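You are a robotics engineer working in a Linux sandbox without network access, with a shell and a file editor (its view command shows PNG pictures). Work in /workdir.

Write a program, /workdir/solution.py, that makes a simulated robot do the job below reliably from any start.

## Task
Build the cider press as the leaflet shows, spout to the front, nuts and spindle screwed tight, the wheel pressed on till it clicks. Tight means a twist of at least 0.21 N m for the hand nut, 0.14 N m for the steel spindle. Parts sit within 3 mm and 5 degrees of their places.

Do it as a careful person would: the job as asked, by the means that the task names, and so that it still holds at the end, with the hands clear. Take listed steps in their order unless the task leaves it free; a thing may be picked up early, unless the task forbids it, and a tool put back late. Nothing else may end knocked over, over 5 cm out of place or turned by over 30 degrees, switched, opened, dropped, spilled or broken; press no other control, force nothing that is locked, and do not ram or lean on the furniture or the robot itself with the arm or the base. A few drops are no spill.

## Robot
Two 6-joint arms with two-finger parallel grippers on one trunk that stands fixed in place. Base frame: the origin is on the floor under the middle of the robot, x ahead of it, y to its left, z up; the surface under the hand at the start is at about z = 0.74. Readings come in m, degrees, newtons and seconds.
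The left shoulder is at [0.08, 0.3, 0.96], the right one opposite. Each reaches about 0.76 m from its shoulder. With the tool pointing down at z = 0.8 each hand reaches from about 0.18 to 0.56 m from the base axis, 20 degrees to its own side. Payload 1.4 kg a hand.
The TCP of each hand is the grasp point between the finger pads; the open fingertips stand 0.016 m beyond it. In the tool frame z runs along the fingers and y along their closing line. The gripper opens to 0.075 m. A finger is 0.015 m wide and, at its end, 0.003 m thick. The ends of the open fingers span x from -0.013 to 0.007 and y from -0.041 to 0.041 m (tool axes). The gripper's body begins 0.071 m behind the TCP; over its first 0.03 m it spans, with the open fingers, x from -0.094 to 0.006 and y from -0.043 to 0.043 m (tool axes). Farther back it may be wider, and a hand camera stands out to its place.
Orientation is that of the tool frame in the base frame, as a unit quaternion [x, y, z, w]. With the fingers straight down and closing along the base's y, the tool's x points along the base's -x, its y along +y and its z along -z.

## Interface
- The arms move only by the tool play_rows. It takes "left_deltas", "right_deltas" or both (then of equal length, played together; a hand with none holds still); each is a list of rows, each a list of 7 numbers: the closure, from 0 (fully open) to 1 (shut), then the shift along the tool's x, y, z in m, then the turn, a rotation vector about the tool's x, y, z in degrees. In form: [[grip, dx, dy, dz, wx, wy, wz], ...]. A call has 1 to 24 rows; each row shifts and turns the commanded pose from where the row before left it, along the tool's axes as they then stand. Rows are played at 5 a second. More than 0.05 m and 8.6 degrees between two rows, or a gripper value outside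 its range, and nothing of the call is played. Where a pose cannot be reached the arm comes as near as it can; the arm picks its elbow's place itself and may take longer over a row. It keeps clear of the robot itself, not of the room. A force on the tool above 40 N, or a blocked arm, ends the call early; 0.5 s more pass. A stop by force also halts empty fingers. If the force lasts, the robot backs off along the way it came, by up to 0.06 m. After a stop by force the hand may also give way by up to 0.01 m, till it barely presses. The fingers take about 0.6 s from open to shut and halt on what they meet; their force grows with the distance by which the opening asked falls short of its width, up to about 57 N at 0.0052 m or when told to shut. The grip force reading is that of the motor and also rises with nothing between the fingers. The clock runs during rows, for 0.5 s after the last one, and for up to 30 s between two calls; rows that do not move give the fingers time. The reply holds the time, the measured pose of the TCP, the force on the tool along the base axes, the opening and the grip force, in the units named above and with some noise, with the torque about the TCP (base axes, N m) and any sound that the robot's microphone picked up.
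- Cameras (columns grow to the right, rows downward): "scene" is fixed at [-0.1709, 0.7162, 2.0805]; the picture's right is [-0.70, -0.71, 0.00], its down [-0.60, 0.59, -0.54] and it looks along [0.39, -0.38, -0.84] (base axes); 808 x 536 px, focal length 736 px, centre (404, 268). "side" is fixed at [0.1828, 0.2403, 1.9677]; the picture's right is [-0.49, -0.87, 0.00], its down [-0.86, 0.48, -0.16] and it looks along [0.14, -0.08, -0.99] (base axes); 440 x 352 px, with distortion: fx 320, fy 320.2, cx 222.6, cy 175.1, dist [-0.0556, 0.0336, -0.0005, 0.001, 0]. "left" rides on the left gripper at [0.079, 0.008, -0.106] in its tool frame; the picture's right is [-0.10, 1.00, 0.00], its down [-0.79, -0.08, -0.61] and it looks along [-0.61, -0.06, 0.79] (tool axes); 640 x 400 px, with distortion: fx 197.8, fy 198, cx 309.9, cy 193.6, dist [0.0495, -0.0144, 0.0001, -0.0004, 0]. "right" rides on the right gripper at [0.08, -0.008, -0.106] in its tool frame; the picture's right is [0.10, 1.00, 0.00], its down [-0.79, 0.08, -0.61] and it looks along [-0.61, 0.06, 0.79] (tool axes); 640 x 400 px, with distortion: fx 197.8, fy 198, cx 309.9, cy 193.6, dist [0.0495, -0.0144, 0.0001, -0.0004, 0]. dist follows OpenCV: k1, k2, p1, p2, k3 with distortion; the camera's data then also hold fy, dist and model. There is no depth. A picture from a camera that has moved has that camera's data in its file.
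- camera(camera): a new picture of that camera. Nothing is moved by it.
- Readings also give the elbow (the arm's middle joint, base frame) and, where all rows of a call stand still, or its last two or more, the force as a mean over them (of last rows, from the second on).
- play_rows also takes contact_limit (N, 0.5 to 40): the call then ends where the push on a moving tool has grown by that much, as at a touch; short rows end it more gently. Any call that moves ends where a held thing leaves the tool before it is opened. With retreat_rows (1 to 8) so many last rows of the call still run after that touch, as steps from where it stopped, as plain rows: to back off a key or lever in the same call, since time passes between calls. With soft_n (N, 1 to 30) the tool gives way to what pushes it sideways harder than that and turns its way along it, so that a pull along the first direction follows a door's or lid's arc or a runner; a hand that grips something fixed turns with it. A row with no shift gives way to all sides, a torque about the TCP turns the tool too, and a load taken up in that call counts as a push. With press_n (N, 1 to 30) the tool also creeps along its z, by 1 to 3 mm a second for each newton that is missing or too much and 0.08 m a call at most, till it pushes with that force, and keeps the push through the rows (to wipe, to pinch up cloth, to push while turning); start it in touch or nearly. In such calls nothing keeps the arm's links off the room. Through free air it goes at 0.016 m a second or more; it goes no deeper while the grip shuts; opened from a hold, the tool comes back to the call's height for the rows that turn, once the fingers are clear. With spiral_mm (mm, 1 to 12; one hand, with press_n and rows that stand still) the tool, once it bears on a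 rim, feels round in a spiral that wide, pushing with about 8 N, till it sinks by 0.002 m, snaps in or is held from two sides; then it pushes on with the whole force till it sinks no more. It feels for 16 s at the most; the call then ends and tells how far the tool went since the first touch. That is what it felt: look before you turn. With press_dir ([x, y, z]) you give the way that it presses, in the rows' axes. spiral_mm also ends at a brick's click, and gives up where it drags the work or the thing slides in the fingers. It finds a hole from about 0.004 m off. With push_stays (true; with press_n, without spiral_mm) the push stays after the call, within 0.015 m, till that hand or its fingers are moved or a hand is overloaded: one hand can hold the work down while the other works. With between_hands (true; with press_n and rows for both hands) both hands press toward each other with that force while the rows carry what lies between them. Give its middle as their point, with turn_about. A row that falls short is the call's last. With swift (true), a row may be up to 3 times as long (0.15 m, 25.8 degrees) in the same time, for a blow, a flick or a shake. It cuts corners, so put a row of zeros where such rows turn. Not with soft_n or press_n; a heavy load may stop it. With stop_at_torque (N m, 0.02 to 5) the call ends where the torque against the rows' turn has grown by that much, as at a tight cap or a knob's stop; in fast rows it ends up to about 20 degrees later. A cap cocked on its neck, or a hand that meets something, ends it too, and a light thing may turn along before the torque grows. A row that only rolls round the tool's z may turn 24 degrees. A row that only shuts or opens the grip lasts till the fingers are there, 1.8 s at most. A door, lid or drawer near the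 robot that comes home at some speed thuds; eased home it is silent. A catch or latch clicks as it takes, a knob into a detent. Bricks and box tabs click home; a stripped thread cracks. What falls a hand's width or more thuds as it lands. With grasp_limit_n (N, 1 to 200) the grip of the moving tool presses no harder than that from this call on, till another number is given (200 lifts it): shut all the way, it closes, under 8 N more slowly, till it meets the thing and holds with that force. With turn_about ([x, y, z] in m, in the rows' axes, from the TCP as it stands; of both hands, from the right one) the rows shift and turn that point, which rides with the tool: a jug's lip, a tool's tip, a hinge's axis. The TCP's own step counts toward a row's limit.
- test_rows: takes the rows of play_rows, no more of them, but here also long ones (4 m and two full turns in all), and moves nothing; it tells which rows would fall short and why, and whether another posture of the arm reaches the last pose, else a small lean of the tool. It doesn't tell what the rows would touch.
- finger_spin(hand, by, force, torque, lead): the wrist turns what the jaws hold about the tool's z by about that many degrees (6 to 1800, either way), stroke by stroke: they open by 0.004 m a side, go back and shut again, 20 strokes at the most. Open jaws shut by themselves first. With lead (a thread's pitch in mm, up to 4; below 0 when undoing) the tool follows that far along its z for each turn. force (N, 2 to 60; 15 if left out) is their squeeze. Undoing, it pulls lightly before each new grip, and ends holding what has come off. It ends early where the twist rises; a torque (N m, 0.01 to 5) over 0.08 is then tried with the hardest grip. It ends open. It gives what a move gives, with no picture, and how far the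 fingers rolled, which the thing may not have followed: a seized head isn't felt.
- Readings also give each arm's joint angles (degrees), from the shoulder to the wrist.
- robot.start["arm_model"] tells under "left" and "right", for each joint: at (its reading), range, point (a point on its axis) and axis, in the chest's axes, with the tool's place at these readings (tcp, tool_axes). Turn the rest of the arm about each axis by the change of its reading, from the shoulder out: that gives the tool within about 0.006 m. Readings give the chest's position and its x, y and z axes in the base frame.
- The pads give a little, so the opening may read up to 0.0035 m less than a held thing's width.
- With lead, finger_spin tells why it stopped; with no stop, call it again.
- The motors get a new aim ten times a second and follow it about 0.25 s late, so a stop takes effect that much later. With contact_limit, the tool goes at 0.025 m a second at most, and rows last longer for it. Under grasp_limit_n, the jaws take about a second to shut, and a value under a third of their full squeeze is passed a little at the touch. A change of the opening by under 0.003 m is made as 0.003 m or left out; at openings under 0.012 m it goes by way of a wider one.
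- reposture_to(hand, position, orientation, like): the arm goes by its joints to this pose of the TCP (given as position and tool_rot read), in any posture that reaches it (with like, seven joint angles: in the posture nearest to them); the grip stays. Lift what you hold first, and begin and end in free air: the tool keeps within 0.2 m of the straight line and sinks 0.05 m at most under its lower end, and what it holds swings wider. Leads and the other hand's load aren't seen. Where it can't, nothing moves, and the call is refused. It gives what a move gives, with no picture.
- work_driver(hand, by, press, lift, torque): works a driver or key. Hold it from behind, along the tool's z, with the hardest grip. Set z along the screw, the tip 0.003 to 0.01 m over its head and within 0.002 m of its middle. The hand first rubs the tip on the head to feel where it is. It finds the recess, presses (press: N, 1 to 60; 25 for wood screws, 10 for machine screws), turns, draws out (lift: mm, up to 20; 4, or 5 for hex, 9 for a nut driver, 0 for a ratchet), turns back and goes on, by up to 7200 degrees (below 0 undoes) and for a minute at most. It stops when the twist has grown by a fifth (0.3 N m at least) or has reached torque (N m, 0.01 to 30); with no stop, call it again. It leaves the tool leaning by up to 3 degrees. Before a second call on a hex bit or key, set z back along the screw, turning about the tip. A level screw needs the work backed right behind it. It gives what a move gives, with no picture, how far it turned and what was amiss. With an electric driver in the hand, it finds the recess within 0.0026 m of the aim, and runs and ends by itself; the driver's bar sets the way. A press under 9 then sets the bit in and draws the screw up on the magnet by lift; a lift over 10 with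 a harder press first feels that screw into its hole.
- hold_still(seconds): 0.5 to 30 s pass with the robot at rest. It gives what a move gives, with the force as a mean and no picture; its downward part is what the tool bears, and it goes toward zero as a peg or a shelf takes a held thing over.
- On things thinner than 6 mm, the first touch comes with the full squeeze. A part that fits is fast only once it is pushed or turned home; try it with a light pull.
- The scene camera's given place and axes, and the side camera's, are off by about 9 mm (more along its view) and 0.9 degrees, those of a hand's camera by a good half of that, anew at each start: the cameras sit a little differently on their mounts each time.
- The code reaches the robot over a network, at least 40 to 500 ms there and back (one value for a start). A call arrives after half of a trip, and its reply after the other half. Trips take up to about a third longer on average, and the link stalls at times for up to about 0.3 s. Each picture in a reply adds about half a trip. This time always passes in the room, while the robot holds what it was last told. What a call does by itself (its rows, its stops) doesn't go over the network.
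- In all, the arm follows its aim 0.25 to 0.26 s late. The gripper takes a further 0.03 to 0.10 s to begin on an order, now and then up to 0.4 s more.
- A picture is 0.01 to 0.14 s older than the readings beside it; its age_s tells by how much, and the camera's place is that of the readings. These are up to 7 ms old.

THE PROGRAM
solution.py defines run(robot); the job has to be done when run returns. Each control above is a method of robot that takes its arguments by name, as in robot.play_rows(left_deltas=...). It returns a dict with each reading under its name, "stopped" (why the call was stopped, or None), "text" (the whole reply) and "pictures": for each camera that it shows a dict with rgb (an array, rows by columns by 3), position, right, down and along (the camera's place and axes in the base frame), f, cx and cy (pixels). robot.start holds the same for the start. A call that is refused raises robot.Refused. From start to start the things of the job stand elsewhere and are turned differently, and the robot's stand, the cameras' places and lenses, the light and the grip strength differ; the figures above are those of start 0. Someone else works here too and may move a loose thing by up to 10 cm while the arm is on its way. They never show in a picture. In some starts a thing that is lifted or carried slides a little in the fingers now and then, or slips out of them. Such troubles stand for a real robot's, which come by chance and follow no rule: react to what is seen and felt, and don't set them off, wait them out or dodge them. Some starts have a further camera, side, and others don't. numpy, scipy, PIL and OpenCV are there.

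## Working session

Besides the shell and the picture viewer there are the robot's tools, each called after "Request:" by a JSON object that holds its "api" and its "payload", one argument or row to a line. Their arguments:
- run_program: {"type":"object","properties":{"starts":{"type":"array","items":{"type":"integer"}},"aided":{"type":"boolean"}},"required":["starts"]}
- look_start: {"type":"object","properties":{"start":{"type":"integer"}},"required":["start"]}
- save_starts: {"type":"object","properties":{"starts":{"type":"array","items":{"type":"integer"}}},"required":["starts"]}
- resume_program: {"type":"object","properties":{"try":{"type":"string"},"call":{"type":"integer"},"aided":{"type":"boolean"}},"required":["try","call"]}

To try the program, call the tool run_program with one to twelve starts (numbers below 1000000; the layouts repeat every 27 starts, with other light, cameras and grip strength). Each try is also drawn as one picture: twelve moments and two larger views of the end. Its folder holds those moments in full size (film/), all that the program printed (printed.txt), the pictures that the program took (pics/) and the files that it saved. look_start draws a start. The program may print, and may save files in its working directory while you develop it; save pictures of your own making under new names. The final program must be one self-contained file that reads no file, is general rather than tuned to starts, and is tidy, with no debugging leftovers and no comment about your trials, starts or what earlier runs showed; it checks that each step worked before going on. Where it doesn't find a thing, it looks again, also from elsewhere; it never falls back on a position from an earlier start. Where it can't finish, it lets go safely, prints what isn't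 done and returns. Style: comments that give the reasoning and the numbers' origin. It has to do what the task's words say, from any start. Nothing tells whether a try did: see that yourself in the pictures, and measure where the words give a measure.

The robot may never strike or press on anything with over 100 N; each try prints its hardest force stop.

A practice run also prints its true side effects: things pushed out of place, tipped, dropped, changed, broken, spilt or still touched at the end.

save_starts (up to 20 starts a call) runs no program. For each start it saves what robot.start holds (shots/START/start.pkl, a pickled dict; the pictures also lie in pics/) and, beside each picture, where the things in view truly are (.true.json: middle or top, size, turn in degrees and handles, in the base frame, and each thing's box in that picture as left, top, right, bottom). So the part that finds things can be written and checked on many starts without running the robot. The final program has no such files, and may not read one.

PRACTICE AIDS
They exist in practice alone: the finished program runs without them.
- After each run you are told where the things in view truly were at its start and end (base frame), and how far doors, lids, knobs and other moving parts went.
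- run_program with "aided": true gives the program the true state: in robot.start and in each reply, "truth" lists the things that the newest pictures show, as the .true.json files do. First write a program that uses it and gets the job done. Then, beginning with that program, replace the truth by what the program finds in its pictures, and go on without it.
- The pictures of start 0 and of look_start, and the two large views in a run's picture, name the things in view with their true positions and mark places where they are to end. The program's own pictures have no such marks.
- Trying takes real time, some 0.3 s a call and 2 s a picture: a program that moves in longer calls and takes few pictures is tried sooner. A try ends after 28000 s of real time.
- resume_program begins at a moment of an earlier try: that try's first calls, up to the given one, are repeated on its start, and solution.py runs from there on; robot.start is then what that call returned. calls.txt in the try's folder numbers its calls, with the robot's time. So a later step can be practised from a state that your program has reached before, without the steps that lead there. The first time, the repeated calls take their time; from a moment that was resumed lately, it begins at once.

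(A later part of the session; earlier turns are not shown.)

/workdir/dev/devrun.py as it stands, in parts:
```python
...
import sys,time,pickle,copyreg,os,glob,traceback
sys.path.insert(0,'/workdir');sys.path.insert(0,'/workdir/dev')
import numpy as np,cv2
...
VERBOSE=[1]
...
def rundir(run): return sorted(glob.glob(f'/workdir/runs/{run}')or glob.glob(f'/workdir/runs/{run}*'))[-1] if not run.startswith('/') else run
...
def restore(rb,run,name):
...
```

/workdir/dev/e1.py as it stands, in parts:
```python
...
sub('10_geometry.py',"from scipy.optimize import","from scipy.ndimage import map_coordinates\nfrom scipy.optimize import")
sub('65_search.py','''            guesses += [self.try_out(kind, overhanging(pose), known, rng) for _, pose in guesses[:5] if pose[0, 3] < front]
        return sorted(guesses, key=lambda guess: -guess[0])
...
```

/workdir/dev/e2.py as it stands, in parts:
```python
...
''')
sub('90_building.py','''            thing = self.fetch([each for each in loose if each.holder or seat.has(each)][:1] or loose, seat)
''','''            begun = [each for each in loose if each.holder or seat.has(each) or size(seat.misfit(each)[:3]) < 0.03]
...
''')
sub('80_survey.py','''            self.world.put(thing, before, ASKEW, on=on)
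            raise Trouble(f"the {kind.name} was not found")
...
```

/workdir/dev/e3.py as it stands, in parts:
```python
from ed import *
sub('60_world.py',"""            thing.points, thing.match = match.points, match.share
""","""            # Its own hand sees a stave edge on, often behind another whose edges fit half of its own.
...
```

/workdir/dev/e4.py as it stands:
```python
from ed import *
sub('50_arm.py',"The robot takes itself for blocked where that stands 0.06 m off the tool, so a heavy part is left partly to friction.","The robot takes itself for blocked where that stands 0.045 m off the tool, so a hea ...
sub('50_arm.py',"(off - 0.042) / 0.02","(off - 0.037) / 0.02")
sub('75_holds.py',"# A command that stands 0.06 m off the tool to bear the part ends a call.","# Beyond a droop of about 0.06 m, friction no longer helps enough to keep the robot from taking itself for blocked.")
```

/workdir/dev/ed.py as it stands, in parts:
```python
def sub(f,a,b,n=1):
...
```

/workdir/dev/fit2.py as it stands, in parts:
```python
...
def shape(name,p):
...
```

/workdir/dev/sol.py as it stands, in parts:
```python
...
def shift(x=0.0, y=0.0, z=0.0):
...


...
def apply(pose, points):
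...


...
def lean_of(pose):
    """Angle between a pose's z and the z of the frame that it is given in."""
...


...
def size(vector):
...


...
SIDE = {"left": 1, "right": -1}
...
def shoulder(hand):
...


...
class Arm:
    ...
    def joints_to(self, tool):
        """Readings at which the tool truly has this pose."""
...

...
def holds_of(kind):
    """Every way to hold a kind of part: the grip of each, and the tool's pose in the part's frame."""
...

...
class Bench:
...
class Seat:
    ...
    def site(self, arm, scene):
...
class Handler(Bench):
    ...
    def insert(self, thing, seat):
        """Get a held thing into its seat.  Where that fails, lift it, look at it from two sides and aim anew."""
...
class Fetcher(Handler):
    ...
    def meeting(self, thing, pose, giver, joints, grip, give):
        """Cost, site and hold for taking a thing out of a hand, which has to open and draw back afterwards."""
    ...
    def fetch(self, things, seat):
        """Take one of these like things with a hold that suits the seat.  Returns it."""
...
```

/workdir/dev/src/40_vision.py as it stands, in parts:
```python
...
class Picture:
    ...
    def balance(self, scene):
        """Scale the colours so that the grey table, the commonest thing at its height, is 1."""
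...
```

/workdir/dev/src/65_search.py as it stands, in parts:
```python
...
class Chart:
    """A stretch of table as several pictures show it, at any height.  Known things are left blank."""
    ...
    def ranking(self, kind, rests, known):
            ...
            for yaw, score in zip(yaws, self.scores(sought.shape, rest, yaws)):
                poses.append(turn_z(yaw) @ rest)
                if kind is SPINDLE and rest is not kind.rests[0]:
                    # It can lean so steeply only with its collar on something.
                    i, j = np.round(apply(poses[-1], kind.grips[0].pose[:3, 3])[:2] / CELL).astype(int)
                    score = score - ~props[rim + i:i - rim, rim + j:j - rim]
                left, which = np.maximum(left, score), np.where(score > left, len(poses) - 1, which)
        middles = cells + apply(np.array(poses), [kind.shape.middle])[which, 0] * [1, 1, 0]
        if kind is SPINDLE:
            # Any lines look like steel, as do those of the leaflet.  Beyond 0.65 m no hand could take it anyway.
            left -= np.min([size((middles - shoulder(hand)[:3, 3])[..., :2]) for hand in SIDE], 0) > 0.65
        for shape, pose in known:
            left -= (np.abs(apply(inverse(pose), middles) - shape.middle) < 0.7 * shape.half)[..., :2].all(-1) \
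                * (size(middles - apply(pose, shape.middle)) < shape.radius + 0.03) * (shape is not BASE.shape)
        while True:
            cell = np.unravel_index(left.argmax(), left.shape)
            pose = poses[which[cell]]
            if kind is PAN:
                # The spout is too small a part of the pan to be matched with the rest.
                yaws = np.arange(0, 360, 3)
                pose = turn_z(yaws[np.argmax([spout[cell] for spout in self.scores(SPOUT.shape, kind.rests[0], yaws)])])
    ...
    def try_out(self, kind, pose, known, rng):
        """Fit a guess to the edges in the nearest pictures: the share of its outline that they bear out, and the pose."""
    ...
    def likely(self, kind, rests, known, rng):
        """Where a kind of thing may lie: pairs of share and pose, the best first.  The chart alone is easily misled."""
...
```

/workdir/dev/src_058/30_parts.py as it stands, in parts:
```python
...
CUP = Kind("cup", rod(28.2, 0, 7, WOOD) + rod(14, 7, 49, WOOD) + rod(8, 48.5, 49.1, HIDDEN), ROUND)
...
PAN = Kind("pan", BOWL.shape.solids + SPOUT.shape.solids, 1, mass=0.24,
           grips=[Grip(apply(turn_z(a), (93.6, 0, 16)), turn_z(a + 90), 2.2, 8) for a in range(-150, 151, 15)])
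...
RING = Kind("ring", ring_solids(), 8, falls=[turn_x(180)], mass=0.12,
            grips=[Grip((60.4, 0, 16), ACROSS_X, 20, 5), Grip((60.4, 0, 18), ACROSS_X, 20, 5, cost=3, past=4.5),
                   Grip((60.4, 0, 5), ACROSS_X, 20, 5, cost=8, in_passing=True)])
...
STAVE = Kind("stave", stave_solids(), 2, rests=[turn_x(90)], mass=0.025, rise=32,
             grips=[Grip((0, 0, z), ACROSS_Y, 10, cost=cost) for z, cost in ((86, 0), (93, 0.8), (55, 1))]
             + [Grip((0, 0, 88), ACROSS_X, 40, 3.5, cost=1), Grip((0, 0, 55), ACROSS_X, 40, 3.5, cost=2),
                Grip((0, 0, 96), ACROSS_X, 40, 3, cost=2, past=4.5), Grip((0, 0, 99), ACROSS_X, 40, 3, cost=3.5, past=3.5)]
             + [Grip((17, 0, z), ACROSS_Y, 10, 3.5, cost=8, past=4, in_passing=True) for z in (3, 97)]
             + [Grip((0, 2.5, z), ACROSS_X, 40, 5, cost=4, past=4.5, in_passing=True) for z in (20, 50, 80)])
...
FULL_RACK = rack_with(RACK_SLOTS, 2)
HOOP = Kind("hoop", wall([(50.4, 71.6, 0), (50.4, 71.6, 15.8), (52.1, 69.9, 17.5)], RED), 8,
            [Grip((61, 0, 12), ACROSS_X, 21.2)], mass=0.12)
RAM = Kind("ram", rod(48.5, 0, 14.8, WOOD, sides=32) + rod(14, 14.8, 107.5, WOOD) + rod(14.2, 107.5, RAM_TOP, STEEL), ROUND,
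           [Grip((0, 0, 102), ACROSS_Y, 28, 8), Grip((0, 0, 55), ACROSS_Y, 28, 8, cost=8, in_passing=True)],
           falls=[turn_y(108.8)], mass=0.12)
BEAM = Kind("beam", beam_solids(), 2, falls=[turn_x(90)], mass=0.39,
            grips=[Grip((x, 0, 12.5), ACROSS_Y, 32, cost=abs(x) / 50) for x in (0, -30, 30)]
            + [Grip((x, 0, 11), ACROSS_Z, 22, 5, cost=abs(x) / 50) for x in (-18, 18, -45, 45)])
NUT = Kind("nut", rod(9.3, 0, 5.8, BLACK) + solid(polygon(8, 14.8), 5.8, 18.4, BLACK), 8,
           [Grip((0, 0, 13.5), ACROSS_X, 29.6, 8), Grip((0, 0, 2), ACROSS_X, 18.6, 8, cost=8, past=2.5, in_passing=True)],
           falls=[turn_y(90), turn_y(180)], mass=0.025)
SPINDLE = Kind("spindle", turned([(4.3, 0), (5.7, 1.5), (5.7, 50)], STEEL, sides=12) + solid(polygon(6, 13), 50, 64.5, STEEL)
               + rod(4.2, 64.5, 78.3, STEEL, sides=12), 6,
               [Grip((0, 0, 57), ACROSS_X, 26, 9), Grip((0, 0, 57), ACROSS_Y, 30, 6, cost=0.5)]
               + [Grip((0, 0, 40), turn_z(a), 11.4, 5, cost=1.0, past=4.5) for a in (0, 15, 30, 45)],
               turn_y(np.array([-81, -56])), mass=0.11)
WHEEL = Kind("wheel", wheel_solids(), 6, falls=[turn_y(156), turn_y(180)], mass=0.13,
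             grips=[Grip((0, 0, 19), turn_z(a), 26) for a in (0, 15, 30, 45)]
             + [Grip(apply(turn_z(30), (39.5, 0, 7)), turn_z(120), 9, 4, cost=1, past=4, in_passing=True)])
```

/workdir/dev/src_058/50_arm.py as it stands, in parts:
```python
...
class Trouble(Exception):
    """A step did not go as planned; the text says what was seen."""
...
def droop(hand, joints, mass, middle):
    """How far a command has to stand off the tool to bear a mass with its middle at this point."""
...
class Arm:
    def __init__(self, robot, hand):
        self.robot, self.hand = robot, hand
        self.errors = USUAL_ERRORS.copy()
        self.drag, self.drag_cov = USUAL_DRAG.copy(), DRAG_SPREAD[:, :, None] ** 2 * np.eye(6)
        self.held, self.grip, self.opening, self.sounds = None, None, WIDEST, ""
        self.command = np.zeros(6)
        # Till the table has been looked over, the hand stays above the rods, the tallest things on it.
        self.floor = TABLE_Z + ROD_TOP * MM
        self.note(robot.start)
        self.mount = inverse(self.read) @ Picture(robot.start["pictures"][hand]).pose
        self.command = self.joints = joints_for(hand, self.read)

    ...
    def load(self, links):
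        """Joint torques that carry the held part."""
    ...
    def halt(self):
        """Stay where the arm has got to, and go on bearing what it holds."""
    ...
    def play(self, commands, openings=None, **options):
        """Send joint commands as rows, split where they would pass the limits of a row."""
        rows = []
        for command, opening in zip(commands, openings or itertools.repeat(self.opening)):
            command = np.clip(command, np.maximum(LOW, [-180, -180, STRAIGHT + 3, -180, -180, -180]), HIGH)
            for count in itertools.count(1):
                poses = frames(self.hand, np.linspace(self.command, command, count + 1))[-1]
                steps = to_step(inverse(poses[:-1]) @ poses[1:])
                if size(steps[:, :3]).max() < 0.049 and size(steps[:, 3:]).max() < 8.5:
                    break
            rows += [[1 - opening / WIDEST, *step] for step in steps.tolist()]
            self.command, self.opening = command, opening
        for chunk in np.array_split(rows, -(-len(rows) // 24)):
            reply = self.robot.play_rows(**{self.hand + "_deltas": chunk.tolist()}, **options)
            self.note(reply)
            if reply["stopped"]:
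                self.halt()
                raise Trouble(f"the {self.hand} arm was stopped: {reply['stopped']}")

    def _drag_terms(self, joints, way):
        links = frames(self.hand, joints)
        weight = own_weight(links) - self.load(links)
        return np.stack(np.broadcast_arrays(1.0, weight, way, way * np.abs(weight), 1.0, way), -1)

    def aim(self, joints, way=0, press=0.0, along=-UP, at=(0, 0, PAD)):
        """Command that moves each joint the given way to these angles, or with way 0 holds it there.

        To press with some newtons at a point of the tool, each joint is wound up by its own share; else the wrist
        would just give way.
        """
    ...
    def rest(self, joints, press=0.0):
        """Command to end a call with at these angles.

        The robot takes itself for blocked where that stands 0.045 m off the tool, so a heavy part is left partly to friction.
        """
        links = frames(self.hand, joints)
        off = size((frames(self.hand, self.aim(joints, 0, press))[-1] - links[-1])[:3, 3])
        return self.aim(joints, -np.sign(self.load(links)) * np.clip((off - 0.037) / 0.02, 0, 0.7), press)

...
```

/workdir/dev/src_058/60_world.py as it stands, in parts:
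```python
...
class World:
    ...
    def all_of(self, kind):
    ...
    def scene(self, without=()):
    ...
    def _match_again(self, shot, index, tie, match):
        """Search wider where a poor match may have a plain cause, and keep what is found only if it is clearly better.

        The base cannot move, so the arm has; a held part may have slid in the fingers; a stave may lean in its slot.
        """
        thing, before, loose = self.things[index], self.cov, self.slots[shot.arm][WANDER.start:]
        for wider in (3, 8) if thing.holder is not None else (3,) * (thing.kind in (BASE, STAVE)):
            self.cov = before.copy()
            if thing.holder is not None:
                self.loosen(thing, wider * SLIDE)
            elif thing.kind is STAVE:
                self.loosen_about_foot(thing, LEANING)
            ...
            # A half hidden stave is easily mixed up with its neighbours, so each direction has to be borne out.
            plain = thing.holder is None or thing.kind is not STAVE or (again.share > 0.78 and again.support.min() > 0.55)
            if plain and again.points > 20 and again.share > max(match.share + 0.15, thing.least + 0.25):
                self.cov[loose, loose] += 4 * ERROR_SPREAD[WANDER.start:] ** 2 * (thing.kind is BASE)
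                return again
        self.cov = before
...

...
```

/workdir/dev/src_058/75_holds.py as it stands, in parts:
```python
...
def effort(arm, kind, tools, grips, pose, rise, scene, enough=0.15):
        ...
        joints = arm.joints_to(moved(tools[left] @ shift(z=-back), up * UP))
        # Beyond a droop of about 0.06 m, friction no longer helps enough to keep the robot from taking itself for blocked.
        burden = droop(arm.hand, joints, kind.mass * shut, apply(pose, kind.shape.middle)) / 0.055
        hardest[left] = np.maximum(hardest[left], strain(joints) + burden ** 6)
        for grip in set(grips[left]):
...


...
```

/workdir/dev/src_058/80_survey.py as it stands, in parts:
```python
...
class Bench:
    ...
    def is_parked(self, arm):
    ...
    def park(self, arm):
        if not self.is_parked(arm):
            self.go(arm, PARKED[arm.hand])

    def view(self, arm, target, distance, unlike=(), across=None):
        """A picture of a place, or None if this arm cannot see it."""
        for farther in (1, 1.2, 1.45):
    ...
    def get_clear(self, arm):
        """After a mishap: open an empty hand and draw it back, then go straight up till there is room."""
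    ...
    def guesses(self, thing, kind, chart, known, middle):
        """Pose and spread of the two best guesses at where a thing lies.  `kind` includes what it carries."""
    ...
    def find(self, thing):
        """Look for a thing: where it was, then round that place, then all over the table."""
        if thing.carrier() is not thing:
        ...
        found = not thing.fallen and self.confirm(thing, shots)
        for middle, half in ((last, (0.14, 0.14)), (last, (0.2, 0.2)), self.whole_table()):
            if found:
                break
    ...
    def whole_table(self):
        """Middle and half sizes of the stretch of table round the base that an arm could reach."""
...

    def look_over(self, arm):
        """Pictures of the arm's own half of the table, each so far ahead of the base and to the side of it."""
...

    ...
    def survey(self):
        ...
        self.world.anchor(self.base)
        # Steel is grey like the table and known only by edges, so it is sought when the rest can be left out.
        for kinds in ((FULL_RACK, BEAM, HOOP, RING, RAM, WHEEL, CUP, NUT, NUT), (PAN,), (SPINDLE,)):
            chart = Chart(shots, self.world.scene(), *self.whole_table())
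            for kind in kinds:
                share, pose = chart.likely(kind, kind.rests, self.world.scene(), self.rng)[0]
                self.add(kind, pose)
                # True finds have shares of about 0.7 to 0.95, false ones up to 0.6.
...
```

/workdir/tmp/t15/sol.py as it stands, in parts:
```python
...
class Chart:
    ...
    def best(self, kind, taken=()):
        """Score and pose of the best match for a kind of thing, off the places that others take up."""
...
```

```bash
cd /workdir/dev; cp -r src src_058b; cat > /workdir/tmp/e.py <<'E'
import sys; sys.path.insert(0,'/workdir/dev')
from ed import *
sub('60_world.py','''            plain = thing.holder is None or thing.kind is not STAVE or (again.share > 0.78 and again.support.min() > 0.55)
''','''            plain = thing.holder is None or thing.kind is not STAVE or (
                again.points > 35 and again.share > 0.78 and again.support.min() > 0.55)
''')
sub('50_arm.py','''        self.command = np.zeros(6)
''','''        self.command = np.zeros(6)
        # The robot takes itself for blocked where a call ends with the command 0.045 m off the tool, as under a load.
        self.bearable = 0.047
''')
sub('50_arm.py','''                self.halt()
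                raise Trouble(f"the {self.hand} arm was stopped: {reply['stopped']}")
''','''                self.halt()
                raise self._trouble(reply["stopped"])

    def _trouble(self, reason):
        """What a stop means.  Where a part's weight blocks the arm, less is asked of it, and next time the hold is given up."""
        text = f"the {self.hand} arm was stopped: {reason}"
        if self.held is not None and "blocked" in reason:
            sag = droop(self.hand, self.joints, self.held.kind.mass, self.held.middle())
            if sag > 0.04:
                again, self.bearable = self.bearable <= 0.04, 0.04
                return (BadHold if again else Trouble)(text)
        return Trouble(text)
''')
sub('50_arm.py','''        """Command to end a call with at these angles.

        The robot takes itself for blocked where that stands 0.045 m off the tool, so a heavy part is left partly to friction.
        """
''','''        """Command to end a call with at these angles.  A heavy part is left partly to friction, lest it block the arm."""
''')
sub('75_holds.py','''        # Beyond a droop of about 0.06 m, friction no longer helps enough to keep the robot from taking itself for blocked.
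        burden = droop(arm.hand, joints, kind.mass * shut, apply(pose, kind.shape.middle)) / 0.055
''','''        burden = droop(arm.hand, joints, kind.mass * shut, apply(pose, kind.shape.middle)) / arm.bearable
''')
sub('90_building.py','''            if not self.is_parked(arm):
                self.get_clear(arm)
''','''            if not self.is_parked(arm):
                # A part's weight blocks the arm only once it has got there.
                with contextlib.suppress(BadHold):
                    self.get_clear(arm)
''')
sub('65_search.py','''Beyond 0.65 m no hand could take it anyway.
            left -= np.min([size((middles - shoulder(hand)[:3, 3])[..., :2]) for hand in SIDE], 0) > 0.65''','''Beyond 0.6 m no hand could take it anyway.
            left -= np.min([size((middles - shoulder(hand)[:3, 3])[..., :2]) for hand in SIDE], 0) > 0.6''')
sub('65_search.py','''        if kind is SPINDLE:
            # The table's edge''','''        if kind is SPINDLE:
            # Its long edges fit just as well a little way along them.
            guesses += [self.try_out(kind, pose @ shift(z=along), known, rng)
                        for _, pose in guesses[:3] for along in (-0.012, -0.006, 0.006, 0.012)]
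            # The table's edge''')
sub('80_survey.py','''    def look_over(self, arm):''','''    def side_of(self, thing):
        """The same for the half of it on which this thing lies."""
        middle, (ahead, aside) = self.whole_table()
        return middle + (0, np.copysign(0.3, thing.middle()[1] - middle[1]), 0), (ahead, aside - 0.3)

    def look_over(self, arm):''')
sub('80_survey.py','''        # Steel is grey like the table and known only by edges, so it is sought when the rest can be left out.
        for kinds in ((FULL_RACK, BEAM, HOOP, RING, RAM, WHEEL, CUP, NUT, NUT), (PAN,), (SPINDLE,)):
            chart = Chart(shots, self.world.scene(), *self.whole_table())
''','''        # Steel is grey like the table and known only by edges, so it is sought when the rest can be left out.
        # The spindle is easily taken for print on the leaflet, so it is first sought on the side of its cup.
        for kinds in ((FULL_RACK, BEAM, HOOP, RING, RAM, WHEEL, CUP, NUT, NUT), (PAN,), (SPINDLE,)):
            stretch = self.side_of(*self.world.all_of(CUP)) if SPINDLE in kinds else self.whole_table()
            chart = Chart(shots, self.world.scene(), *stretch)
''')
sub('80_survey.py','''        for middle, half in ((last, (0.14, 0.14)), (last, (0.2, 0.2)), self.whole_table()):
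''','''        wide = [self.side_of(thing)] * (kind is SPINDLE) + [self.whole_table()]
        for middle, half in [(last, (0.14, 0.14)), (last, (0.2, 0.2))] + wide:
''')
sub('80_survey.py','''        """Look for a thing: where it was, then round that place, then all over the table."""''','''        """Look for a thing: where it was, then round that place, then ever farther over the table."""''')
E
python /workdir/tmp/e.py; python build.py; grep -n "^CUP" -B2 -A3 src/30_parts.py; grep -n "class Shot" -A22 src/*.py | cut -d- -f3- | head -30
cat > /workdir/tmp/q.py <<'E'
import sys; sys.path.insert(0,'/workdir/dev')
from devrun import *
VERBOSE[0]=0
class D: pass
for run in sys.argv[1:]:
    t=time.time();b=restore(D(),run,'survey');sp,=b.world.all_of(SPINDLE);shots=[];last=b.arms[0].robot.n
    for f in sorted(glob.glob(rundir(run)+'/st/*.pkl')):
        n=int(os.path.basename(f)[:4])
        if n>min(last,72): break
        w,s=load(run,n);s.arm=b.arms[s.arm.hand=='right'];s.picture.balance(b.world.scene([sp])+s.aim());shots.append(s)
    known=b.world.scene([sp]);c=Chart(shots,known,*b.side_of(*b.world.all_of(CUP)))
    g=c.likely(SPINDLE,SPINDLE.rests,known,b.rng)
    print(run,'was',sp.middle().round(3),[('%.2f'%s,(apply(p,SPINDLE.shape.middle)*1e3).round().astype(int).tolist(),round(lean_of(p))) for s,p in g[:5]],'%.0fs'%(time.time()-t),flush=True)
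E
python /workdir/tmp/q.py 058_start435 058_start432 048_start398 & python /workdir/tmp/q.py 058_start447 058_start445 058_start434; wait
```

```text
81-BASE = Kind("base", base_solids(), 1)
82-RACK = Kind("rack", solid(oblong(-112, 112, -46, 46), 0, 29.5, WOOD), 2)
83:CUP = Kind("cup", rod(28.2, 0, 7, WOOD) + rod(14, 7, 49, WOOD) + rod(8, 48.5, 49.1, HIDDEN), ROUND)
84-BOWL = Kind("bowl", hoop(92.3, 94.8, 23, STEEL, 48) + rod(92.7, 0, PAN_FLOOR, STEEL, sides=24)
85-            + stack([(polygon(8, r), z) for r, z in ((49.6, PAN_FLOOR), (49.6, 8), (47.3, BOSS_TOP))], STEEL), 8)
86-SPOUT = Kind("spout", [solid(oblong(-127.7, -94, *across), *upward, STEEL)[0] for across, upward in
src/60_world.py:58:class Shot:
    """A hand camera's picture with the robot as it stood."""

    def __init__(self, arm, other):
        # A move of either arm brings the readings of both.
        newest = max(arm.reply, other.reply, key=lambda reply: reply["t"])
        for each in (arm, other):
            if each.reply is not newest:
                each.note(newest)
        self.arm, self.joints, self.width = arm, arm.joints, round(arm.width / MM)
        self.picture = Picture(arm.robot.camera(camera=arm.hand)["pictures"][arm.hand])
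        self.other = other.outline()

    def aim(self):
        """Bring the picture's pose up to date with the calibration.  Returns the robot as a scene."""
        self.picture.pose = self.arm.camera(self.joints)
        return [(hand_shape(self.width), self.arm.tool(self.joints))] + self.other


class World:
    def __init__(self, arms):
        self.arms, self.things, self.rng = arms, [], np.random.default_rng(0)
        self.slots = dict(zip(arms, np.arange(2 * len(ERROR_SPREAD)).reshape(2, -1)))
058_start435 was [0.71 0.36 0.75] [('0.64', [421, -399, 753], 83), ('0.53', [420, -371, 752], 73), ('0.52', [433, -426, 750], 64), ('0.50', [412, -367, 750], 75), ('0.48', [428, -403, 749], 63)] 7s
058_start447 was [0.68 0.36 0.75] [('0.64', [434, -101, 769], 59), ('0.63', [434, -101, 769], 60), ('0.62', [434, -101, 769], 61), ('0.62', [434, -101, 769], 60), ('0.48', [415, -102, 762], 87)] 7s
058_start445 was [ 0.53 -0.18  0.75] [('0.71', [532, -178, 751], 84), ('0.62', [530, -181, 752], 88), ('0.58', [529, -180, 746], 88), ('0.56', [530, -181, 752], 88), ('0.47', [540, -192, 750], 93)] 6s
058_start432 was [ 0.31 -0.36  0.75] [('0.39', [391, -211, 760], 67), ('0.37', [396, -214, 763], 62), ('0.36', [396, -220, 766], 60), ('0.33', [341, -39, 767], 61), ('0.33', [393, -206, 771], 48)] 8s
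058_start434 was [ 0.38 -0.37  0.75] [('0.68', [374, -367, 750], 81), ('0.67', [376, -368, 742], 79), ('0.67', [376, -367, 743], 79), ('0.67', [374, -367, 750], 81), ('0.67', [376, -368, 742], 79)] 8s
048_start398 was [ 0.49 -0.43  0.75] [('0.72', [485, -427, 753], 83), ('0.69', [488, -427, 753], 85), ('0.66', [489, -428, 752], 84), ('0.66', [489, -428, 752], 84), ('0.63', [490, -429, 752], 83)] 7s
```

```bash
cd /workdir/dev; sed -i 's/if n>min(last,72): break/if n>int([l for l in open(rundir(run)+"\/log.txt") if l.startswith("    spindle ")][0].split()[2]): break/' /workdir/tmp/q.py; python /workdir/tmp/q.py 058_start432 058_start427 051_start424 058_start450 &
cat > /workdir/tmp/q2.py <<'E'
import sys; sys.path.insert(0,'/workdir/dev')
from devrun import *
class D: n=0;last=None
class Stop(Exception): pass
def take(b,thing,site,hold): print('  first take',site.arm.hand,hold//240);raise Stop
Handler.take=take
Bench.report=lambda b,tag,*a:print('  ',tag)
_bh=Fetcher.by_hand
def by_hand(b,thing,takes,gives):
    c,do=_bh(b,thing,takes,gives);best=[x.cell_contents for x in do.__closure__ if isinstance(x.cell_contents,tuple) and len(x.cell_contents)==5]
    if best:
        _,take,first,pose,give=best[0];a=take.arm;grips,holds=holds_of(BEAM)
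        cost,re,second=b.meeting(thing,pose,a,a.joints_to(pose@holds[first]),grips[first],give)
        t=give.pose@BEAM.alike[give.turn[second]]@holds[second]
        print('   second',give.arm.hand,second//240,'droop %.0f'%(1e3*droop(give.arm.hand,give.arm.joints_to(t),BEAM.mass,apply(give.pose,BEAM.shape.middle))))
    return c,do
Fetcher.by_hand=by_hand
for run in sys.argv[1:]:
  for lim in (0.047,0.04):
    b=restore(D(),run,'s11');print(run,lim)
    for a in b.arms: a.bearable=lim
    try: b.fetch(b.world.all_of(BEAM),b.seats[12])
    except Stop: pass
E
timeout 200 python /workdir/tmp/q2.py 058_start434 051_start415 051_start409; wait; for r in 04[3-9] 05; do grep -H "^RESULT" ../runs/${r}*/log.txt 2>/dev/null| sed 's/.*runs.//; s/.log.txt.RESULT//; s/failures.*time/time/' ; done | awk '{print $1,$3,$5,$7,$9,$11}' | column -c 200
```

```text
058_start432 was [ 0.31 -0.36  0.75] [('0.64', [315, -360, 752], 87), ('0.64', [315, -359, 751], 79), ('0.64', [316, -360, 752], 85), ('0.61', [316, -359, 751], 85), ('0.61', [313, -359, 751], 81)] 6s
058_start427 was [ 0.42 -0.42  0.75] [('0.71', [424, -424, 750], 81), ('0.69', [425, -424, 749], 80), ('0.67', [424, -426, 748], 84), ('0.62', [422, -426, 750], 90), ('0.62', [423, -427, 749], 91)] 8s
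058_start434 0.047
   direct beam inf
   second left 5 droop 26
   by_hand 8.3
  first take right 0
058_start434 0.04
   direct beam inf
   second left 5 droop 26
   by_hand 8.4
  first take right 0
051_start415 0.047
   direct beam inf
   second right 5 droop 34
   by_hand 9.2
  first take left 0
051_start415 0.04
   direct beam inf
   second left 5 droop 33
   by_hand 9.4
  first take right 0
051_start409 0.047
   direct beam inf
   second left 5 droop 28
   by_hand 9.1
  first take right 1
051_start409 0.04
   direct beam inf
   second left 5 droop 28
   by_hand 9.1
  first take right 1
051_start424 was [ 0.36 -0.49  0.75] [('0.66', [357, -492, 745], 82), ('0.66', [358, -495, 743], 80), ('0.65', [357, -494, 743], 84), ('0.65', [358, -494, 743], 79), ('0.60', [353, -494, 740], 85)] 7s
058_start450 was [ 0.48 -0.44  0.75] [('0.71', [487, -438, 749], 81), ('0.71', [486, -437, 750], 81), ('0.70', [487, -438, 748], 82), ('0.70', [486, -437, 750], 81), ('0.65', [485, -437, 751], 79)] 7s
bash: column: command not found
```

```bash
cd /workdir/dev; grep -H "^RESULT" ../runs/04*/log.txt ../runs/05*/log.txt 2>/dev/null| sed 's/.*runs.//; s/.log.txt.RESULT//; s/failures.*time/time/' | awk '{printf "%s d%s t%s w%s r%s c%s | ", $1,$3,$5,$7,$9,$11; if (NR%3==0) print ""}'; echo; for r in 048 051 058; do ls -ld --time-style=full-iso ../runs/${r}_*/snap/survey.pkl ../runs/${r}_*/log.txt | awk '{print $7}' | sort | sed -n '1p;12p;13p;23p;24p' | cut -c1-8 | tr '\n' ' '; echo; done; sed -n 1,60p ../runs/058_start430/log.txt >/dev/null; grep -n "While\|^-- fit\|RESULT" ../runs/058_start430/log.txt | cut -c1-120 | sed -n 1,60p
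```

```text
040_start189 d17 t3935 w3437 r3288 c1682 | 040_start191 d17 t3689 w3300 r3091 c1715 | 040_start192 d17 t4368 w3818 r3730 c1855 | 
040_start194 d17 t3732 w3261 r3125 c1755 | 040_start195 d5 t3553 w3170 r3102 c1683 | 040_start197 d17 t4707 w4156 r3738 c2002 | 
040_start198 d17 t4188 w3714 r3566 c1743 | 040_start200 d17 t3505 w3061 r3030 c1556 | 040_start202 d17 t4335 w3882 r3785 c1689 | 
040_start204 d6 t2981 w2656 r2668 c1239 | 040_start209 d17 t4367 w3897 r3362 c1804 | 040_start214 d17 t4211 w3772 r3716 c1671 | 
041_start216 d0 t10 w10 r10 c4 | 041_start222 d0 t10 w10 r9 c4 | 041_start224 d0 t10 w10 r9 c4 | 
041_start226 d0 t8 w8 r9 c4 | 041_start230 d0 t11 w11 r10 c4 | 042_start216 d2 t2126 w1986 r1421 c861 | 
042_start222 d1 t303 w220 r224 c128 | 042_start224 d2 t1381 w1259 r972 c699 | 042_start226 d1 t338 w255 r268 c155 | 
042_start230 d2 t1453 w1340 r1092 c684 | 044_start286 d0 t176 w134 r223 c101 | 044_start313 d0 t167 w115 r190 c93 | 
045_start332 d17 t4166 w3615 r3475 c1983 | 045_start334 d17 t4684 w4130 r3961 c2088 | 045_start336 d17 t4266 w3675 r3382 c1852 | 
045_start338 d17 t4173 w3611 r3475 c1915 | 045_start339 d16 t7184 w6421 r5596 c2864 | 045_start340 d17 t4160 w3607 r3434 c1755 | 
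045_start345 d17 t4113 w3571 r3447 c1744 | 045_start346 d17 t3965 w3401 r3371 c1727 | 045_start348 d12 t4403 w3725 r4036 c1905 | 
045_start349 d17 t4387 w3849 r3884 c1804 | 045_start350 d13 t1667 w1102 r1175 c627 | 045_start361 d17 t4322 w3766 r3649 c2065 | 
046_start339 d10 t276 w258 r914 c458 | 048_start378 d17 t3420 w2911 r3281 c1542 | 048_start380 d8 t2047 w1510 r2137 c1021 | 
048_start381 d17 t3510 w2949 r3307 c1642 | 048_start383 d17 t3540 w3059 r3246 c1854 | 048_start384 d17 t3224 w2729 r3042 c1707 | 
048_start387 d17 t3505 w2993 r3298 c1764 | 048_start389 d17 t3221 w2731 r3124 c1577 | 048_start391 d17 t3781 w3354 r3739 c1984 | 
048_start393 d17 t3976 w3405 r3601 c1877 | 048_start398 d17 t3815 w3309 r3823 c1731 | 048_start402 d17 t3230 w2666 r3028 c1563 | 
048_start404 d17 t4128 w3601 r4102 c1912 | 049_start380 d9 t149 w130 r1082 c501 | 050_start380 d10 t292 w259 r1253 c593 | 
051_start406 d9 t1124 w663 r805 c426 | 051_start409 d17 t3958 w3461 r3680 c2054 | 051_start412 d17 t4255 w3674 r4288 c2010 | 
051_start413 d17 t4601 w4085 r4458 c2085 | 051_start415 d17 t3917 w3445 r3738 c2091 | 051_start417 d17 t4087 w3600 r3842 c2026 | 
051_start419 d17 t3633 w3210 r3529 c1959 | 051_start421 d17 t3126 w2686 r2913 c1617 | 051_start422 d17 t3943 w3432 r3829 c1897 | 
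051_start423 d16 t3298 w2812 r3050 c1776 | 051_start424 d17 t3513 w2990 r3396 c1745 | 051_start426 d17 t3459 w2995 r3446 c1671 | 
052_start423 d0 t70 w67 r195 c119 | 053_start406 d2 t49 w43 r396 c204 | 054_start406 d2 t41 w36 r385 c199 | 
055_start406 d2 t33 w26 r367 c190 | 056_start406 d3 t227 w212 r577 c306 | 057_start423 d0 t40 w38 r162 c96 | 
058_start427 d17 t4028 w3611 r3625 c1810 | 058_start428 d8 t1449 w1064 r1064 c581 | 058_start430 d17 t7864 w7277 r6672 c3344 | 
058_start432 d17 t3533 w3025 r2844 c1593 | 058_start433 d17 t4182 w3633 r3560 c1759 | 058_start434 d12 t2920 w2443 r2158 c1184 | 
058_start435 d15 t3228 w2673 r2692 c1394 | 058_start437 d17 t4023 w3572 r3336 c1917 | 058_start441 d17 t4036 w3565 r3404 c1760 | 
058_start445 d17 t3677 w3205 r3026 c1742 | 058_start447 d15 t3376 w2840 r2949 c1319 | 058_start450 d17 t3571 w3089 r3041 c1707 | 

00:25:15 00:26:46 00:56:18 01:28:14 01:30:45 
02:18:02 02:19:11 02:33:47 03:26:04 03:31:31 
04:20:04 04:21:17 04:40:35 05:25:28 06:26:51 
95:-- fit 0 pan call 74 t 154.1
117:-- fit 1 ring call 123 t 232.8
140:-- fit 2 stave call 162 t 297.7
161:-- fit 3 stave call 199 t 386.1
197:-- fit 4 stave call 269 t 523.1
268:While fitting the stave: the stave did not go into its seat.
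270:-- fit 4 stave call 408 t 826.2
340:While fitting the stave: the stave did not go into its seat.
342:-- fit 4 stave call 526 t 1053.0
467:While fitting the stave: the stave did not go into its seat.
469:-- fit 4 stave call 741 t 1488.0
555:While fitting the stave: the stave did not go into its seat.
557:-- fit 4 stave call 892 t 1825.5
606:While fitting the stave: the stave cannot be brought to its place as it is held.
608:-- fit 4 stave call 979 t 1988.9
695:While fitting the stave: the stave did not go into its seat.
697:-- fit 4 stave call 1152 t 2356.8
808:While fitting the stave: the stave did not go into its seat.
810:-- fit 4 stave call 1360 t 2801.1
897:While fitting the stave: the stave did not go into its seat.
899:-- fit 4 stave call 1523 t 3153.6
983:While fitting the stave: the stave did not go into its seat.
985:-- fit 4 stave call 1681 t 3482.2
1021:-- fit 5 stave call 1729 t 3569.2
1040:-- fit 6 stave call 1761 t 3629.2
1088:-- fit 7 stave call 1848 t 3794.3
1108:-- fit 8 stave call 1884 t 3857.1
1158:-- fit 9 stave call 1971 t 4013.8
1195:-- fit 10 hoop call 2048 t 4165.6
1225:-- fit 11 ram call 2110 t 4268.3
1306:-- fit 12 beam call 2279 t 4576.5
1337:-- fit 13 nut call 2338 t 4687.6
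1474:-- fit 14 nut call 2622 t 5271.5
1606:-- fit 15 spindle call 2899 t 5813.8
1610:While fitting the spindle: the spindle is not where it was.
1618:-- fit 15 spindle call 2923 t 5861.6
1759:-- fit 16 wheel call 3282 t 6538.5
1791:RESULT done 17 failures [(4, 'stave', 9), (15, 'spindle', 1)] time 7864 wait 7277 robot 6672 calls 3344
```

```bash
cd /workdir/dev; sed -n '197,270p;985,1021p' ../runs/058_start430/log.txt | cut -c1-130; sed -n 270,985p ../runs/058_start430/log.txt | grep "take\|direct\|by_" | cut -c1-100; cat final.py
```

```text
-- fit 4 stave call 269 t 523.1
    direct stave 3.4 269  F [ 0.2  0.2 -0.6] w45.6   
    take stave left grip 1 tilt 42 at [ 0.43 -0.1   0.8 ] None
  #272 l cam 0.6mm 0.13° (0.2s) 
  #274 l cam 0.6mm 0.24° (0.2s) 
  #276 l cam 0.4mm 0.11° (0.1s) sta37/8
  #284 l cam 1.0mm 0.15° (0.3s) bas92/224 sta*65/82
  #288 l cam 1.0mm 0.16° (0.3s) bas96/232 sta*57/88
    hover 288 [3.6 -1.9 20.4 | -1.7 -2.2 0.0] F [-0.1  0.  -0.5] w9.1 m57/88  
    down 289 [3.1 -1.4 17.4 | -1.6 -2.0 0.0] F [-0.8  0.1 -1.2] w9.1 m57/88  
    down 290 [4.6 -2.7 17.7 | -1.9 -2.5 -0.5] F [-0.4  0.2  2.1] w9.1 m57/88  
    down 291 [5.0 -3.1 17.0 | -0.4 -1.4 -0.4] F [-0.7 -0.1  0. ] w9.1 m57/88  
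  #292 l cam 1.8mm 0.30° (0.3s) bas91/211 sta*56/89
    look 292 [5.5 -0.9 17.8 | -0.4 -1.4 -0.1] F [-0.7 -0.1  0. ] w9.1 m56/89  
  #297 l cam 1.3mm 0.26° (0.3s) bas92/226 sta*57/88
    look 297 [3.2 0.4 19.1 | 0.5 -0.6 0.5] F [-3.6  0.1 -1.1] w9.1 m57/88  
  #300 l cam 1.4mm 0.24° (0.2s) bas89/229 sta*64/85
  #304 r cam 1.9mm 0.17° (0.2s) bas100/73 sta*87/101 rin21/57
    cross 304 [2.3 -0.4 24.1 | -0.0 -0.7 0.2] F [-1.2 -0.1  0.2] w74.9 m87/101  
  #308 l cam 0.3mm 0.09° (0.2s) bas94/226 sta*67/86
  #311 l cam 0.4mm 0.07° (0.2s) bas92/231 sta*65/89
    hover 311 [2.2 -1.4 19.3 | -1.5 -2.3 -0.2] F [-1.5 -0.2 -1.4] w9.1 m65/89  
    down 312 [2.1 -1.4 18.9 | -1.6 -2.2 -0.1] F [-1.3  0.1 -1.4] w9.1 m65/89  
    down 313 [1.9 3.4 17.4 | -1.4 -1.9 0.0] F [1.1 0.1 0. ] w9.1 m65/89  
    down 314 [4.0 1.9 16.9 | -0.2 -0.9 0.4] F [ 0.7 -0.6  1.5] w9.1 m65/89  
  #315 l cam 0.5mm 0.12° (0.2s) bas92/202 sta*64/77
    look 315 [4.6 2.1 17.6 | -0.2 -1.0 0.3] F [ 0.7 -0.6  1.5] w9.1 m64/77  
  #320 l cam 0.6mm 0.14° (0.2s) bas92/215 sta*63/90
    look 320 [2.0 2.9 17.5 | 0.4 -0.1 0.4] F [-0.7  0.2 -0.7] w9.1 m63/90  
  #323 l cam 0.6mm 0.04° (0.2s) bas92/221 sta*63/86
  #327 r cam 2.3mm 0.19° (0.2s) bas96/109 sta*91/73 rin30/78
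    cross 327 [2.5 1.7 23.0 | -0.4 -0.6 0.5] F [1.4 0.7 0.4] w74.9 m91/73  
  #331 l cam 0.2mm 0.10° (0.2s) bas90/221 sta*66/83
  #334 l cam 0.7mm 0.10° (0.2s) bas93/227 sta*80/87
  #337 l cam 0.3mm 0.04° (0.2s) bas94/226 sta*80/87
    hover 337 [2.5 -1.8 20.4 | -1.9 -2.1 0.0] F [ 0.5 -0.4 -0.3] w9.1 m80/87  
    down 338 [1.5 -2.0 17.3 | -1.8 -1.7 -0.1] F [-0.9 -0.1 -0.2] w9.1 m80/87  
    down 339 [3.9 -0.0 16.6 | -1.5 -2.2 -0.4] F [-0.6  0.8 -0.3] w9.1 m80/87  
    down 340 [4.7 2.1 16.1 | 0.0 -1.1 0.2] F [-1.   0.4  0.4] w9.1 m80/87  
  #341 l cam 0.7mm 0.13° (0.2s) bas90/213 sta*78/63
    look 341 [4.4 1.8 16.9 | 0.2 -0.9 0.2] F [-1.   0.4  0.4] w9.1 m78/63  
  #346 l cam 0.5mm 0.12° (0.3s) bas90/215 sta*65/75
    look 346 [2.6 2.9 17.0 | 0.5 -0.0 0.5] F [-0.3 -0.5  0.4] w9.1 m65/75  
  #349 l cam 0.7mm 0.08° (0.2s) bas87/217 sta*64/76
  #353 r cam 0.7mm 0.18° (0.2s) bas93/124 sta*98/54 rin16/71
    cross 353 [3.1 2.2 23.8 | -0.0 -0.3 0.3] F [-0.3 -0.8 -1.2] w74.9 m98/54  
  #357 l cam 0.4mm 0.13° (0.2s) bas89/217 sta*64/82
  #364 l cam 0.8mm 0.17° (0.2s) bas93/215 sta*76/64
  #367 l cam 0.7mm 0.11° (0.2s) bas93/225 sta*78/86
    hover 367 [2.4 -1.2 18.2 | -1.9 -2.1 -0.3] F [ 0.  -0.1 -0.7] w9.1 m78/86  
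    down 368 [2.3 -0.9 18.1 | -1.9 -2.2 -0.4] F [ 0.6 -0.2  0.2] w9.1 m78/86  
    down 369 [1.0 -0.5 16.0 | -1.9 -1.8 0.0] F [-0.4  0.3  0. ] w9.1 m78/86  
    down 370 [3.0 0.5 15.5 | -0.0 -1.0 -0.0] F [-0.4  0.4 -1.6] w9.1 m78/86  
  #371 l cam 0.6mm 0.12° (0.2s) bas97/93 sta*64/88
    look 371 [2.5 0.1 16.3 | 0.3 -0.7 -0.1] F [-0.4  0.4 -1.6] w9.1 m64/88  
  #376 l cam 0.6mm 0.09° (0.2s) bas97/91 sta*63/75
    look 376 [2.3 3.3 16.6 | 0.7 0.1 0.6] F [-2.2 -0.8 -1.1] w9.1 m63/75  
  #379 l cam 1.2mm 0.12° (0.2s) bas91/229 sta*66/80
  #383 r cam 1.9mm 0.11° (0.2s) bas97/113 sta*96/79 rin29/101
    cross 383 [2.1 3.8 25.7 | 0.4 -0.2 0.7] F [0.9 1.3 0.1] w74.9 m96/79  
  #387 l cam 0.6mm 0.10° (0.2s) bas91/228 sta*70/70
  #391 l cam 1.4mm 0.22° (0.2s) bas93/214 sta*63/86
  #393 l cam 0.3mm 0.07° (0.2s) bas90/234 sta*69/85
    hover 393 [3.8 -2.2 20.7 | -1.9 -2.3 -0.3] F [-2.1 -0.6 -2.2] w9.1 m69/85  
    down 394 [3.6 -1.6 20.4 | -1.9 -2.3 -0.2] F [ 0.5  0.2 -0.2] w9.1 m69/85  
    down 395 [4.3 1.0 17.4 | -1.6 -2.4 0.1] F [-1.6 -0.9  0.4] w9.1 m69/85  
    down 396 [6.2 2.5 16.9 | 0.0 -1.5 0.2] F [-0.4 -0.2 -0.3] w9.1 m69/85  
  #397 l cam 0.9mm 0.26° (0.2s) bas89/223 sta*78/66
    look 397 [5.3 1.4 17.0 | 0.3 -1.3 -0.1] F [-0.4 -0.2 -0.3] w9.1 m78/66  
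  #402 l cam 0.5mm 0.08° (0.2s) bas92/229 sta*65/77
    look 402 [2.2 3.5 16.8 | 0.4 -0.3 0.6] F [-2.3 -0.5  0. ] w9.1 m65/77  
While fitting the stave: the stave did not go into its seat.
== snap t0404 call 404 t 817.4
-- fit 4 stave call 408 t 826.2
-- fit 4 stave call 1681 t 3482.2
    direct stave inf 1681  F [-1.1 -0.7 -0.7] w9.1   
    by_hand inf 1681  F [-1.1 -0.7 -0.7] w9.1   
    by_stopover 6.7 1681  F [-1.1 -0.7 -0.7] w9.1   
    take stave left grip 1 tilt 43 at [0.64 0.22 0.88] None
  #1684 l cam 0.8mm 0.12° (0.2s) bas100/85 sta*78/104
  #1689 l cam 0.7mm 0.12° (0.2s) bas100/93 sta*80/107 rin39/83
  #1692 l cam 0.3mm 0.08° (0.2s) bas97/89 sta*77/108 rin44/77
    hover 1692 [0.3 1.0 19.8 | 1.6 1.4 0.0] F [ 1.7 -1.4 -0.5] w9.1 m77/108  
    down 1693 [-1.2 -0.7 16.0 | 1.7 1.7 -0.1] F [-0.3 -0.1 -1.2] w9.1 m77/108  
    down 1694 [-1.3 -0.8 11.1 | 1.1 1.9 0.0] F [ 0.5 -0.5 -0.2] w9.1 m77/108  
    down 1695 [-2.4 -1.8 7.1 | -0.3 0.2 -0.2] F [-0.5 -0.2 -0.3] w9.1 m77/108  
  #1696 l cam 0.6mm 0.10° (0.2s) bas100/95 sta*78/80 rin41/93
    look 1696 [-2.4 -1.5 6.9 | -0.4 0.2 -0.3] F [-0.5 -0.2 -0.3] w9.1 m78/80  
  #1699 l cam 1.7mm 0.16° (0.2s) bas95/93
    left 1699 [-2.1 -1.3 -0.5 | 0.5 0.7 0.2] F [ 0.  -0.7  0.2] w23.9 m91/73  
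    direct stave 3.0 1699  F [ 0.  -0.7  0.2] w23.9   
    take stave left grip 0 tilt 38 at [0.56 0.14 0.82] None
  #1702 l cam 1.2mm 0.17° (0.2s) bas100/109 rin41/117
  #1705 l cam 0.7mm 0.11° (0.2s) bas99/101 rin45/120
  #1707 l cam 0.6mm 0.11° (0.2s) bas100/97
  #1712 l cam 1.0mm 0.12° (0.2s) bas98/97 sta*78/78
  #1714 l cam 1.2mm 0.08° (0.2s) bas100/99 sta*80/77
  #1716 l cam 0.7mm 0.12° (0.2s) bas98/96 sta*63/77
    hover 1716 [3.7 -1.5 21.8 | -1.5 -2.5 -0.1] F [ 1.8 -0.4 -0.8] w9.1 m63/77  
    down 1717 [2.1 -2.6 15.5 | -1.5 -1.8 -0.3] F [-2.4 -0.2 -1.3] w9.1 m63/77  
    down 1718 [2.9 -1.1 15.9 | -1.4 -2.2 -0.1] F [ 1.2  0.4 -0.1] w9.1 m63/77  
    down 1719 [3.9 -0.5 15.2 | -0.2 -1.1 -0.1] F [-1.4  0.4 -1. ] w9.1 m63/77  
  #1720 l cam 0.6mm 0.17° (0.2s) bas100/99 sta*66/83
    look 1720 [3.5 0.2 15.5 | -0.1 -1.1 0.2] F [-1.4  0.4 -1. ] w9.1 m66/83  
  #1726 l cam 0.7mm 0.05° (0.2s) bas100/109 sta*73/66
    look 1726 [-3.4 -2.1 7.3 | 0.1 0.8 -0.1] F [ 0.2 -0.2 -1.1] w9.1 m73/66  
  #1729 l cam 1.2mm 0.07° (0.2s) bas100/104
    left 1729 [-3.2 -1.9 -1.8 | 0.1 0.7 1.0] F [-1.5 -0.3 -0.4] w23.9 m98/54  
++ done 4 stave fails 9 at [40.7 43.4 29.2 | 0.2 -0.5 139.3] truth None
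== snap s04 call 1729 t 3569.2
-- fit 5 stave call 1729 t 3569.2
    direct stave inf 408  F [-1.6 -0.5 -2. ] w9.1   
    by_hand inf 408  F [-1.6 -0.5 -2. ] w9.1   
    by_stopover 6.6 408  F [-1.6 -0.5 -2. ] w9.1   
    take stave left grip 1 tilt 43 at [0.64 0.23 0.89] None
    direct stave inf 526  F [ 1.3  0.2 -0.1] w9.1   
    by_hand inf 526  F [ 1.3  0.2 -0.1] w9.1   
    by_stopover 6.6 526  F [ 1.3  0.2 -0.1] w9.1   
    take stave left grip 1 tilt 42 at [0.56 0.14 0.88] None
    direct stave 3.2 607  F [ 0.5 -0.3  0. ] w23.9   
    take stave left grip 1 tilt 41 at [0.55 0.14 0.82] None
    direct stave inf 741  F [-1.9  0.  -1.4] w9.1   
    by_hand inf 741  F [-1.9  0.  -1.4] w9.1   
    by_stopover 6.8 741  F [-1.9  0.  -1.4] w9.1   
    take stave left grip 1 tilt 43 at [0.64 0.23 0.89] None
    direct stave 3.3 758  F [ 1.3 -0.2  0.1] w23.9   
    take stave left grip 1 tilt 40 at [0.55 0.14 0.82] None
    direct stave inf 892  F [-2.1 -0.5 -0.8] w9.1   
    by_hand inf 892  F [-2.1 -0.5 -0.8] w9.1   
    by_stopover 6.5 892  F [-2.1 -0.5 -0.8] w9.1   
    take stave left grip 1 tilt 40 at [0.64 0.23 0.84] None
    direct stave 5.0 934  F [-0.2  0.9  0.3] w23.9   
    take stave left grip 1 tilt 41 at [0.55 0.14 0.82] None
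    direct stave inf 979  F [-1.3  0.2 -0.9] w9.1   
    by_hand inf 979  F [-1.3  0.2 -0.9] w9.1   
    by_stopover 6.7 979  F [-1.3  0.2 -0.9] w9.1   
    take stave left grip 1 tilt 36 at [0.64 0.22 0.84] None
    direct stave 3.5 1002  F [ 1.6 -1.1  0.2] w23.9   
    take stave left grip 0 tilt 40 at [0.56 0.14 0.82] None
    direct stave inf 1152  F [-0.9 -0.7 -0.7] w9.1   
    by_hand inf 1152  F [-0.9 -0.7 -0.7] w9.1   
    by_stopover 6.3 1152  F [-0.9 -0.7 -0.7] w9.1   
    take stave left grip 0 tilt 38 at [0.64 0.23 0.87] None
    direct stave 4.0 1209  F [ 0.9 -0.5  0.2] w23.9   
    take stave left grip 0 tilt 38 at [0.56 0.14 0.82] None
    direct stave inf 1360  F [0.8 0.6 0.1] w9.1   
    by_hand inf 1360  F [0.8 0.6 0.1] w9.1   
    by_stopover 6.2 1360  F [0.8 0.6 0.1] w9.1   
    take stave left grip 0 tilt 38 at [0.64 0.23 0.86] None
    direct stave 3.0 1373  F [-0.3 -0.1  0.6] w23.9   
    take stave left grip 0 tilt 40 at [0.56 0.14 0.82] None
    direct stave inf 1523  F [-1.9  0.1 -1.9] w9.1   
    by_hand inf 1523  F [-1.9  0.1 -1.9] w9.1   
    by_stopover 6.3 1523  F [-1.9  0.1 -1.9] w9.1   
    take stave left grip 0 tilt 38 at [0.64 0.22 0.84] None
    direct stave 3.1 1542  F [ 0.  -0.6  0.4] w23.9   
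    take stave left grip 1 tilt 41 at [0.56 0.14 0.82] None
"""dev/sol.py without the report lines -> /workdir/solution.py; lists unused names"""
import ast,re,collections,sys
src=''.join(l for l in open('/workdir/dev/sol.py') if 'self.report(' not in l)
tree=ast.parse(src);use=collections.Counter()
for n in ast.walk(tree):
    if isinstance(n,ast.Name) and isinstance(n.ctx,ast.Load): use[n.id]+=1
    if isinstance(n,ast.Attribute) and isinstance(n.ctx,ast.Load): use[n.attr]+=1
for n in ast.walk(tree):
    if isinstance(n,(ast.FunctionDef,ast.ClassDef)) and not use[n.name] and not n.name.startswith('__'): print('unused def',n.name,n.lineno)
    if isinstance(n,ast.Attribute) and isinstance(n.ctx,ast.Store) and not use[n.attr]: print('unused attr',n.attr,n.lineno)
    if isinstance(n,ast.Name) and isinstance(n.ctx,ast.Store) and not use[n.id] and n.id!='_': print('unused name',n.id,n.lineno)
    if isinstance(n,ast.FunctionDef):
        loads={m.id for m in ast.walk(n) if isinstance(m,ast.Name) and isinstance(m.ctx,ast.Load)}
        for m in ast.walk(n):
            if isinstance(m,ast.Name) and isinstance(m.ctx,ast.Store) and m.id not in loads and m.id!='_': print('unused local',n.name,m.id,m.lineno)
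            if isinstance(m,ast.arg) and m.arg not in loads and m.arg not in('self','_'): print('unused arg',n.name,m.arg,m.lineno)
    if isinstance(n,(ast.Import,ast.ImportFrom)):
        for a in n.names:
            if not use[a.asname or a.name]: print('unused import',a.name)
print('longest',max(map(len,src.splitlines())),'lines',src.count('\n'),'over 130:',[i+1 for i,l in enumerate(src.splitlines()) if len(l)>130])
print([l.strip()[:100] for l in src.splitlines() if re.search(r'truth|open\(|pickle|trial|debug|print\(|\bruns?\b|start \d',l)])
open(sys.argv[1] if sys.argv[1:] else '/workdir/solution.py','w').write(src)
```

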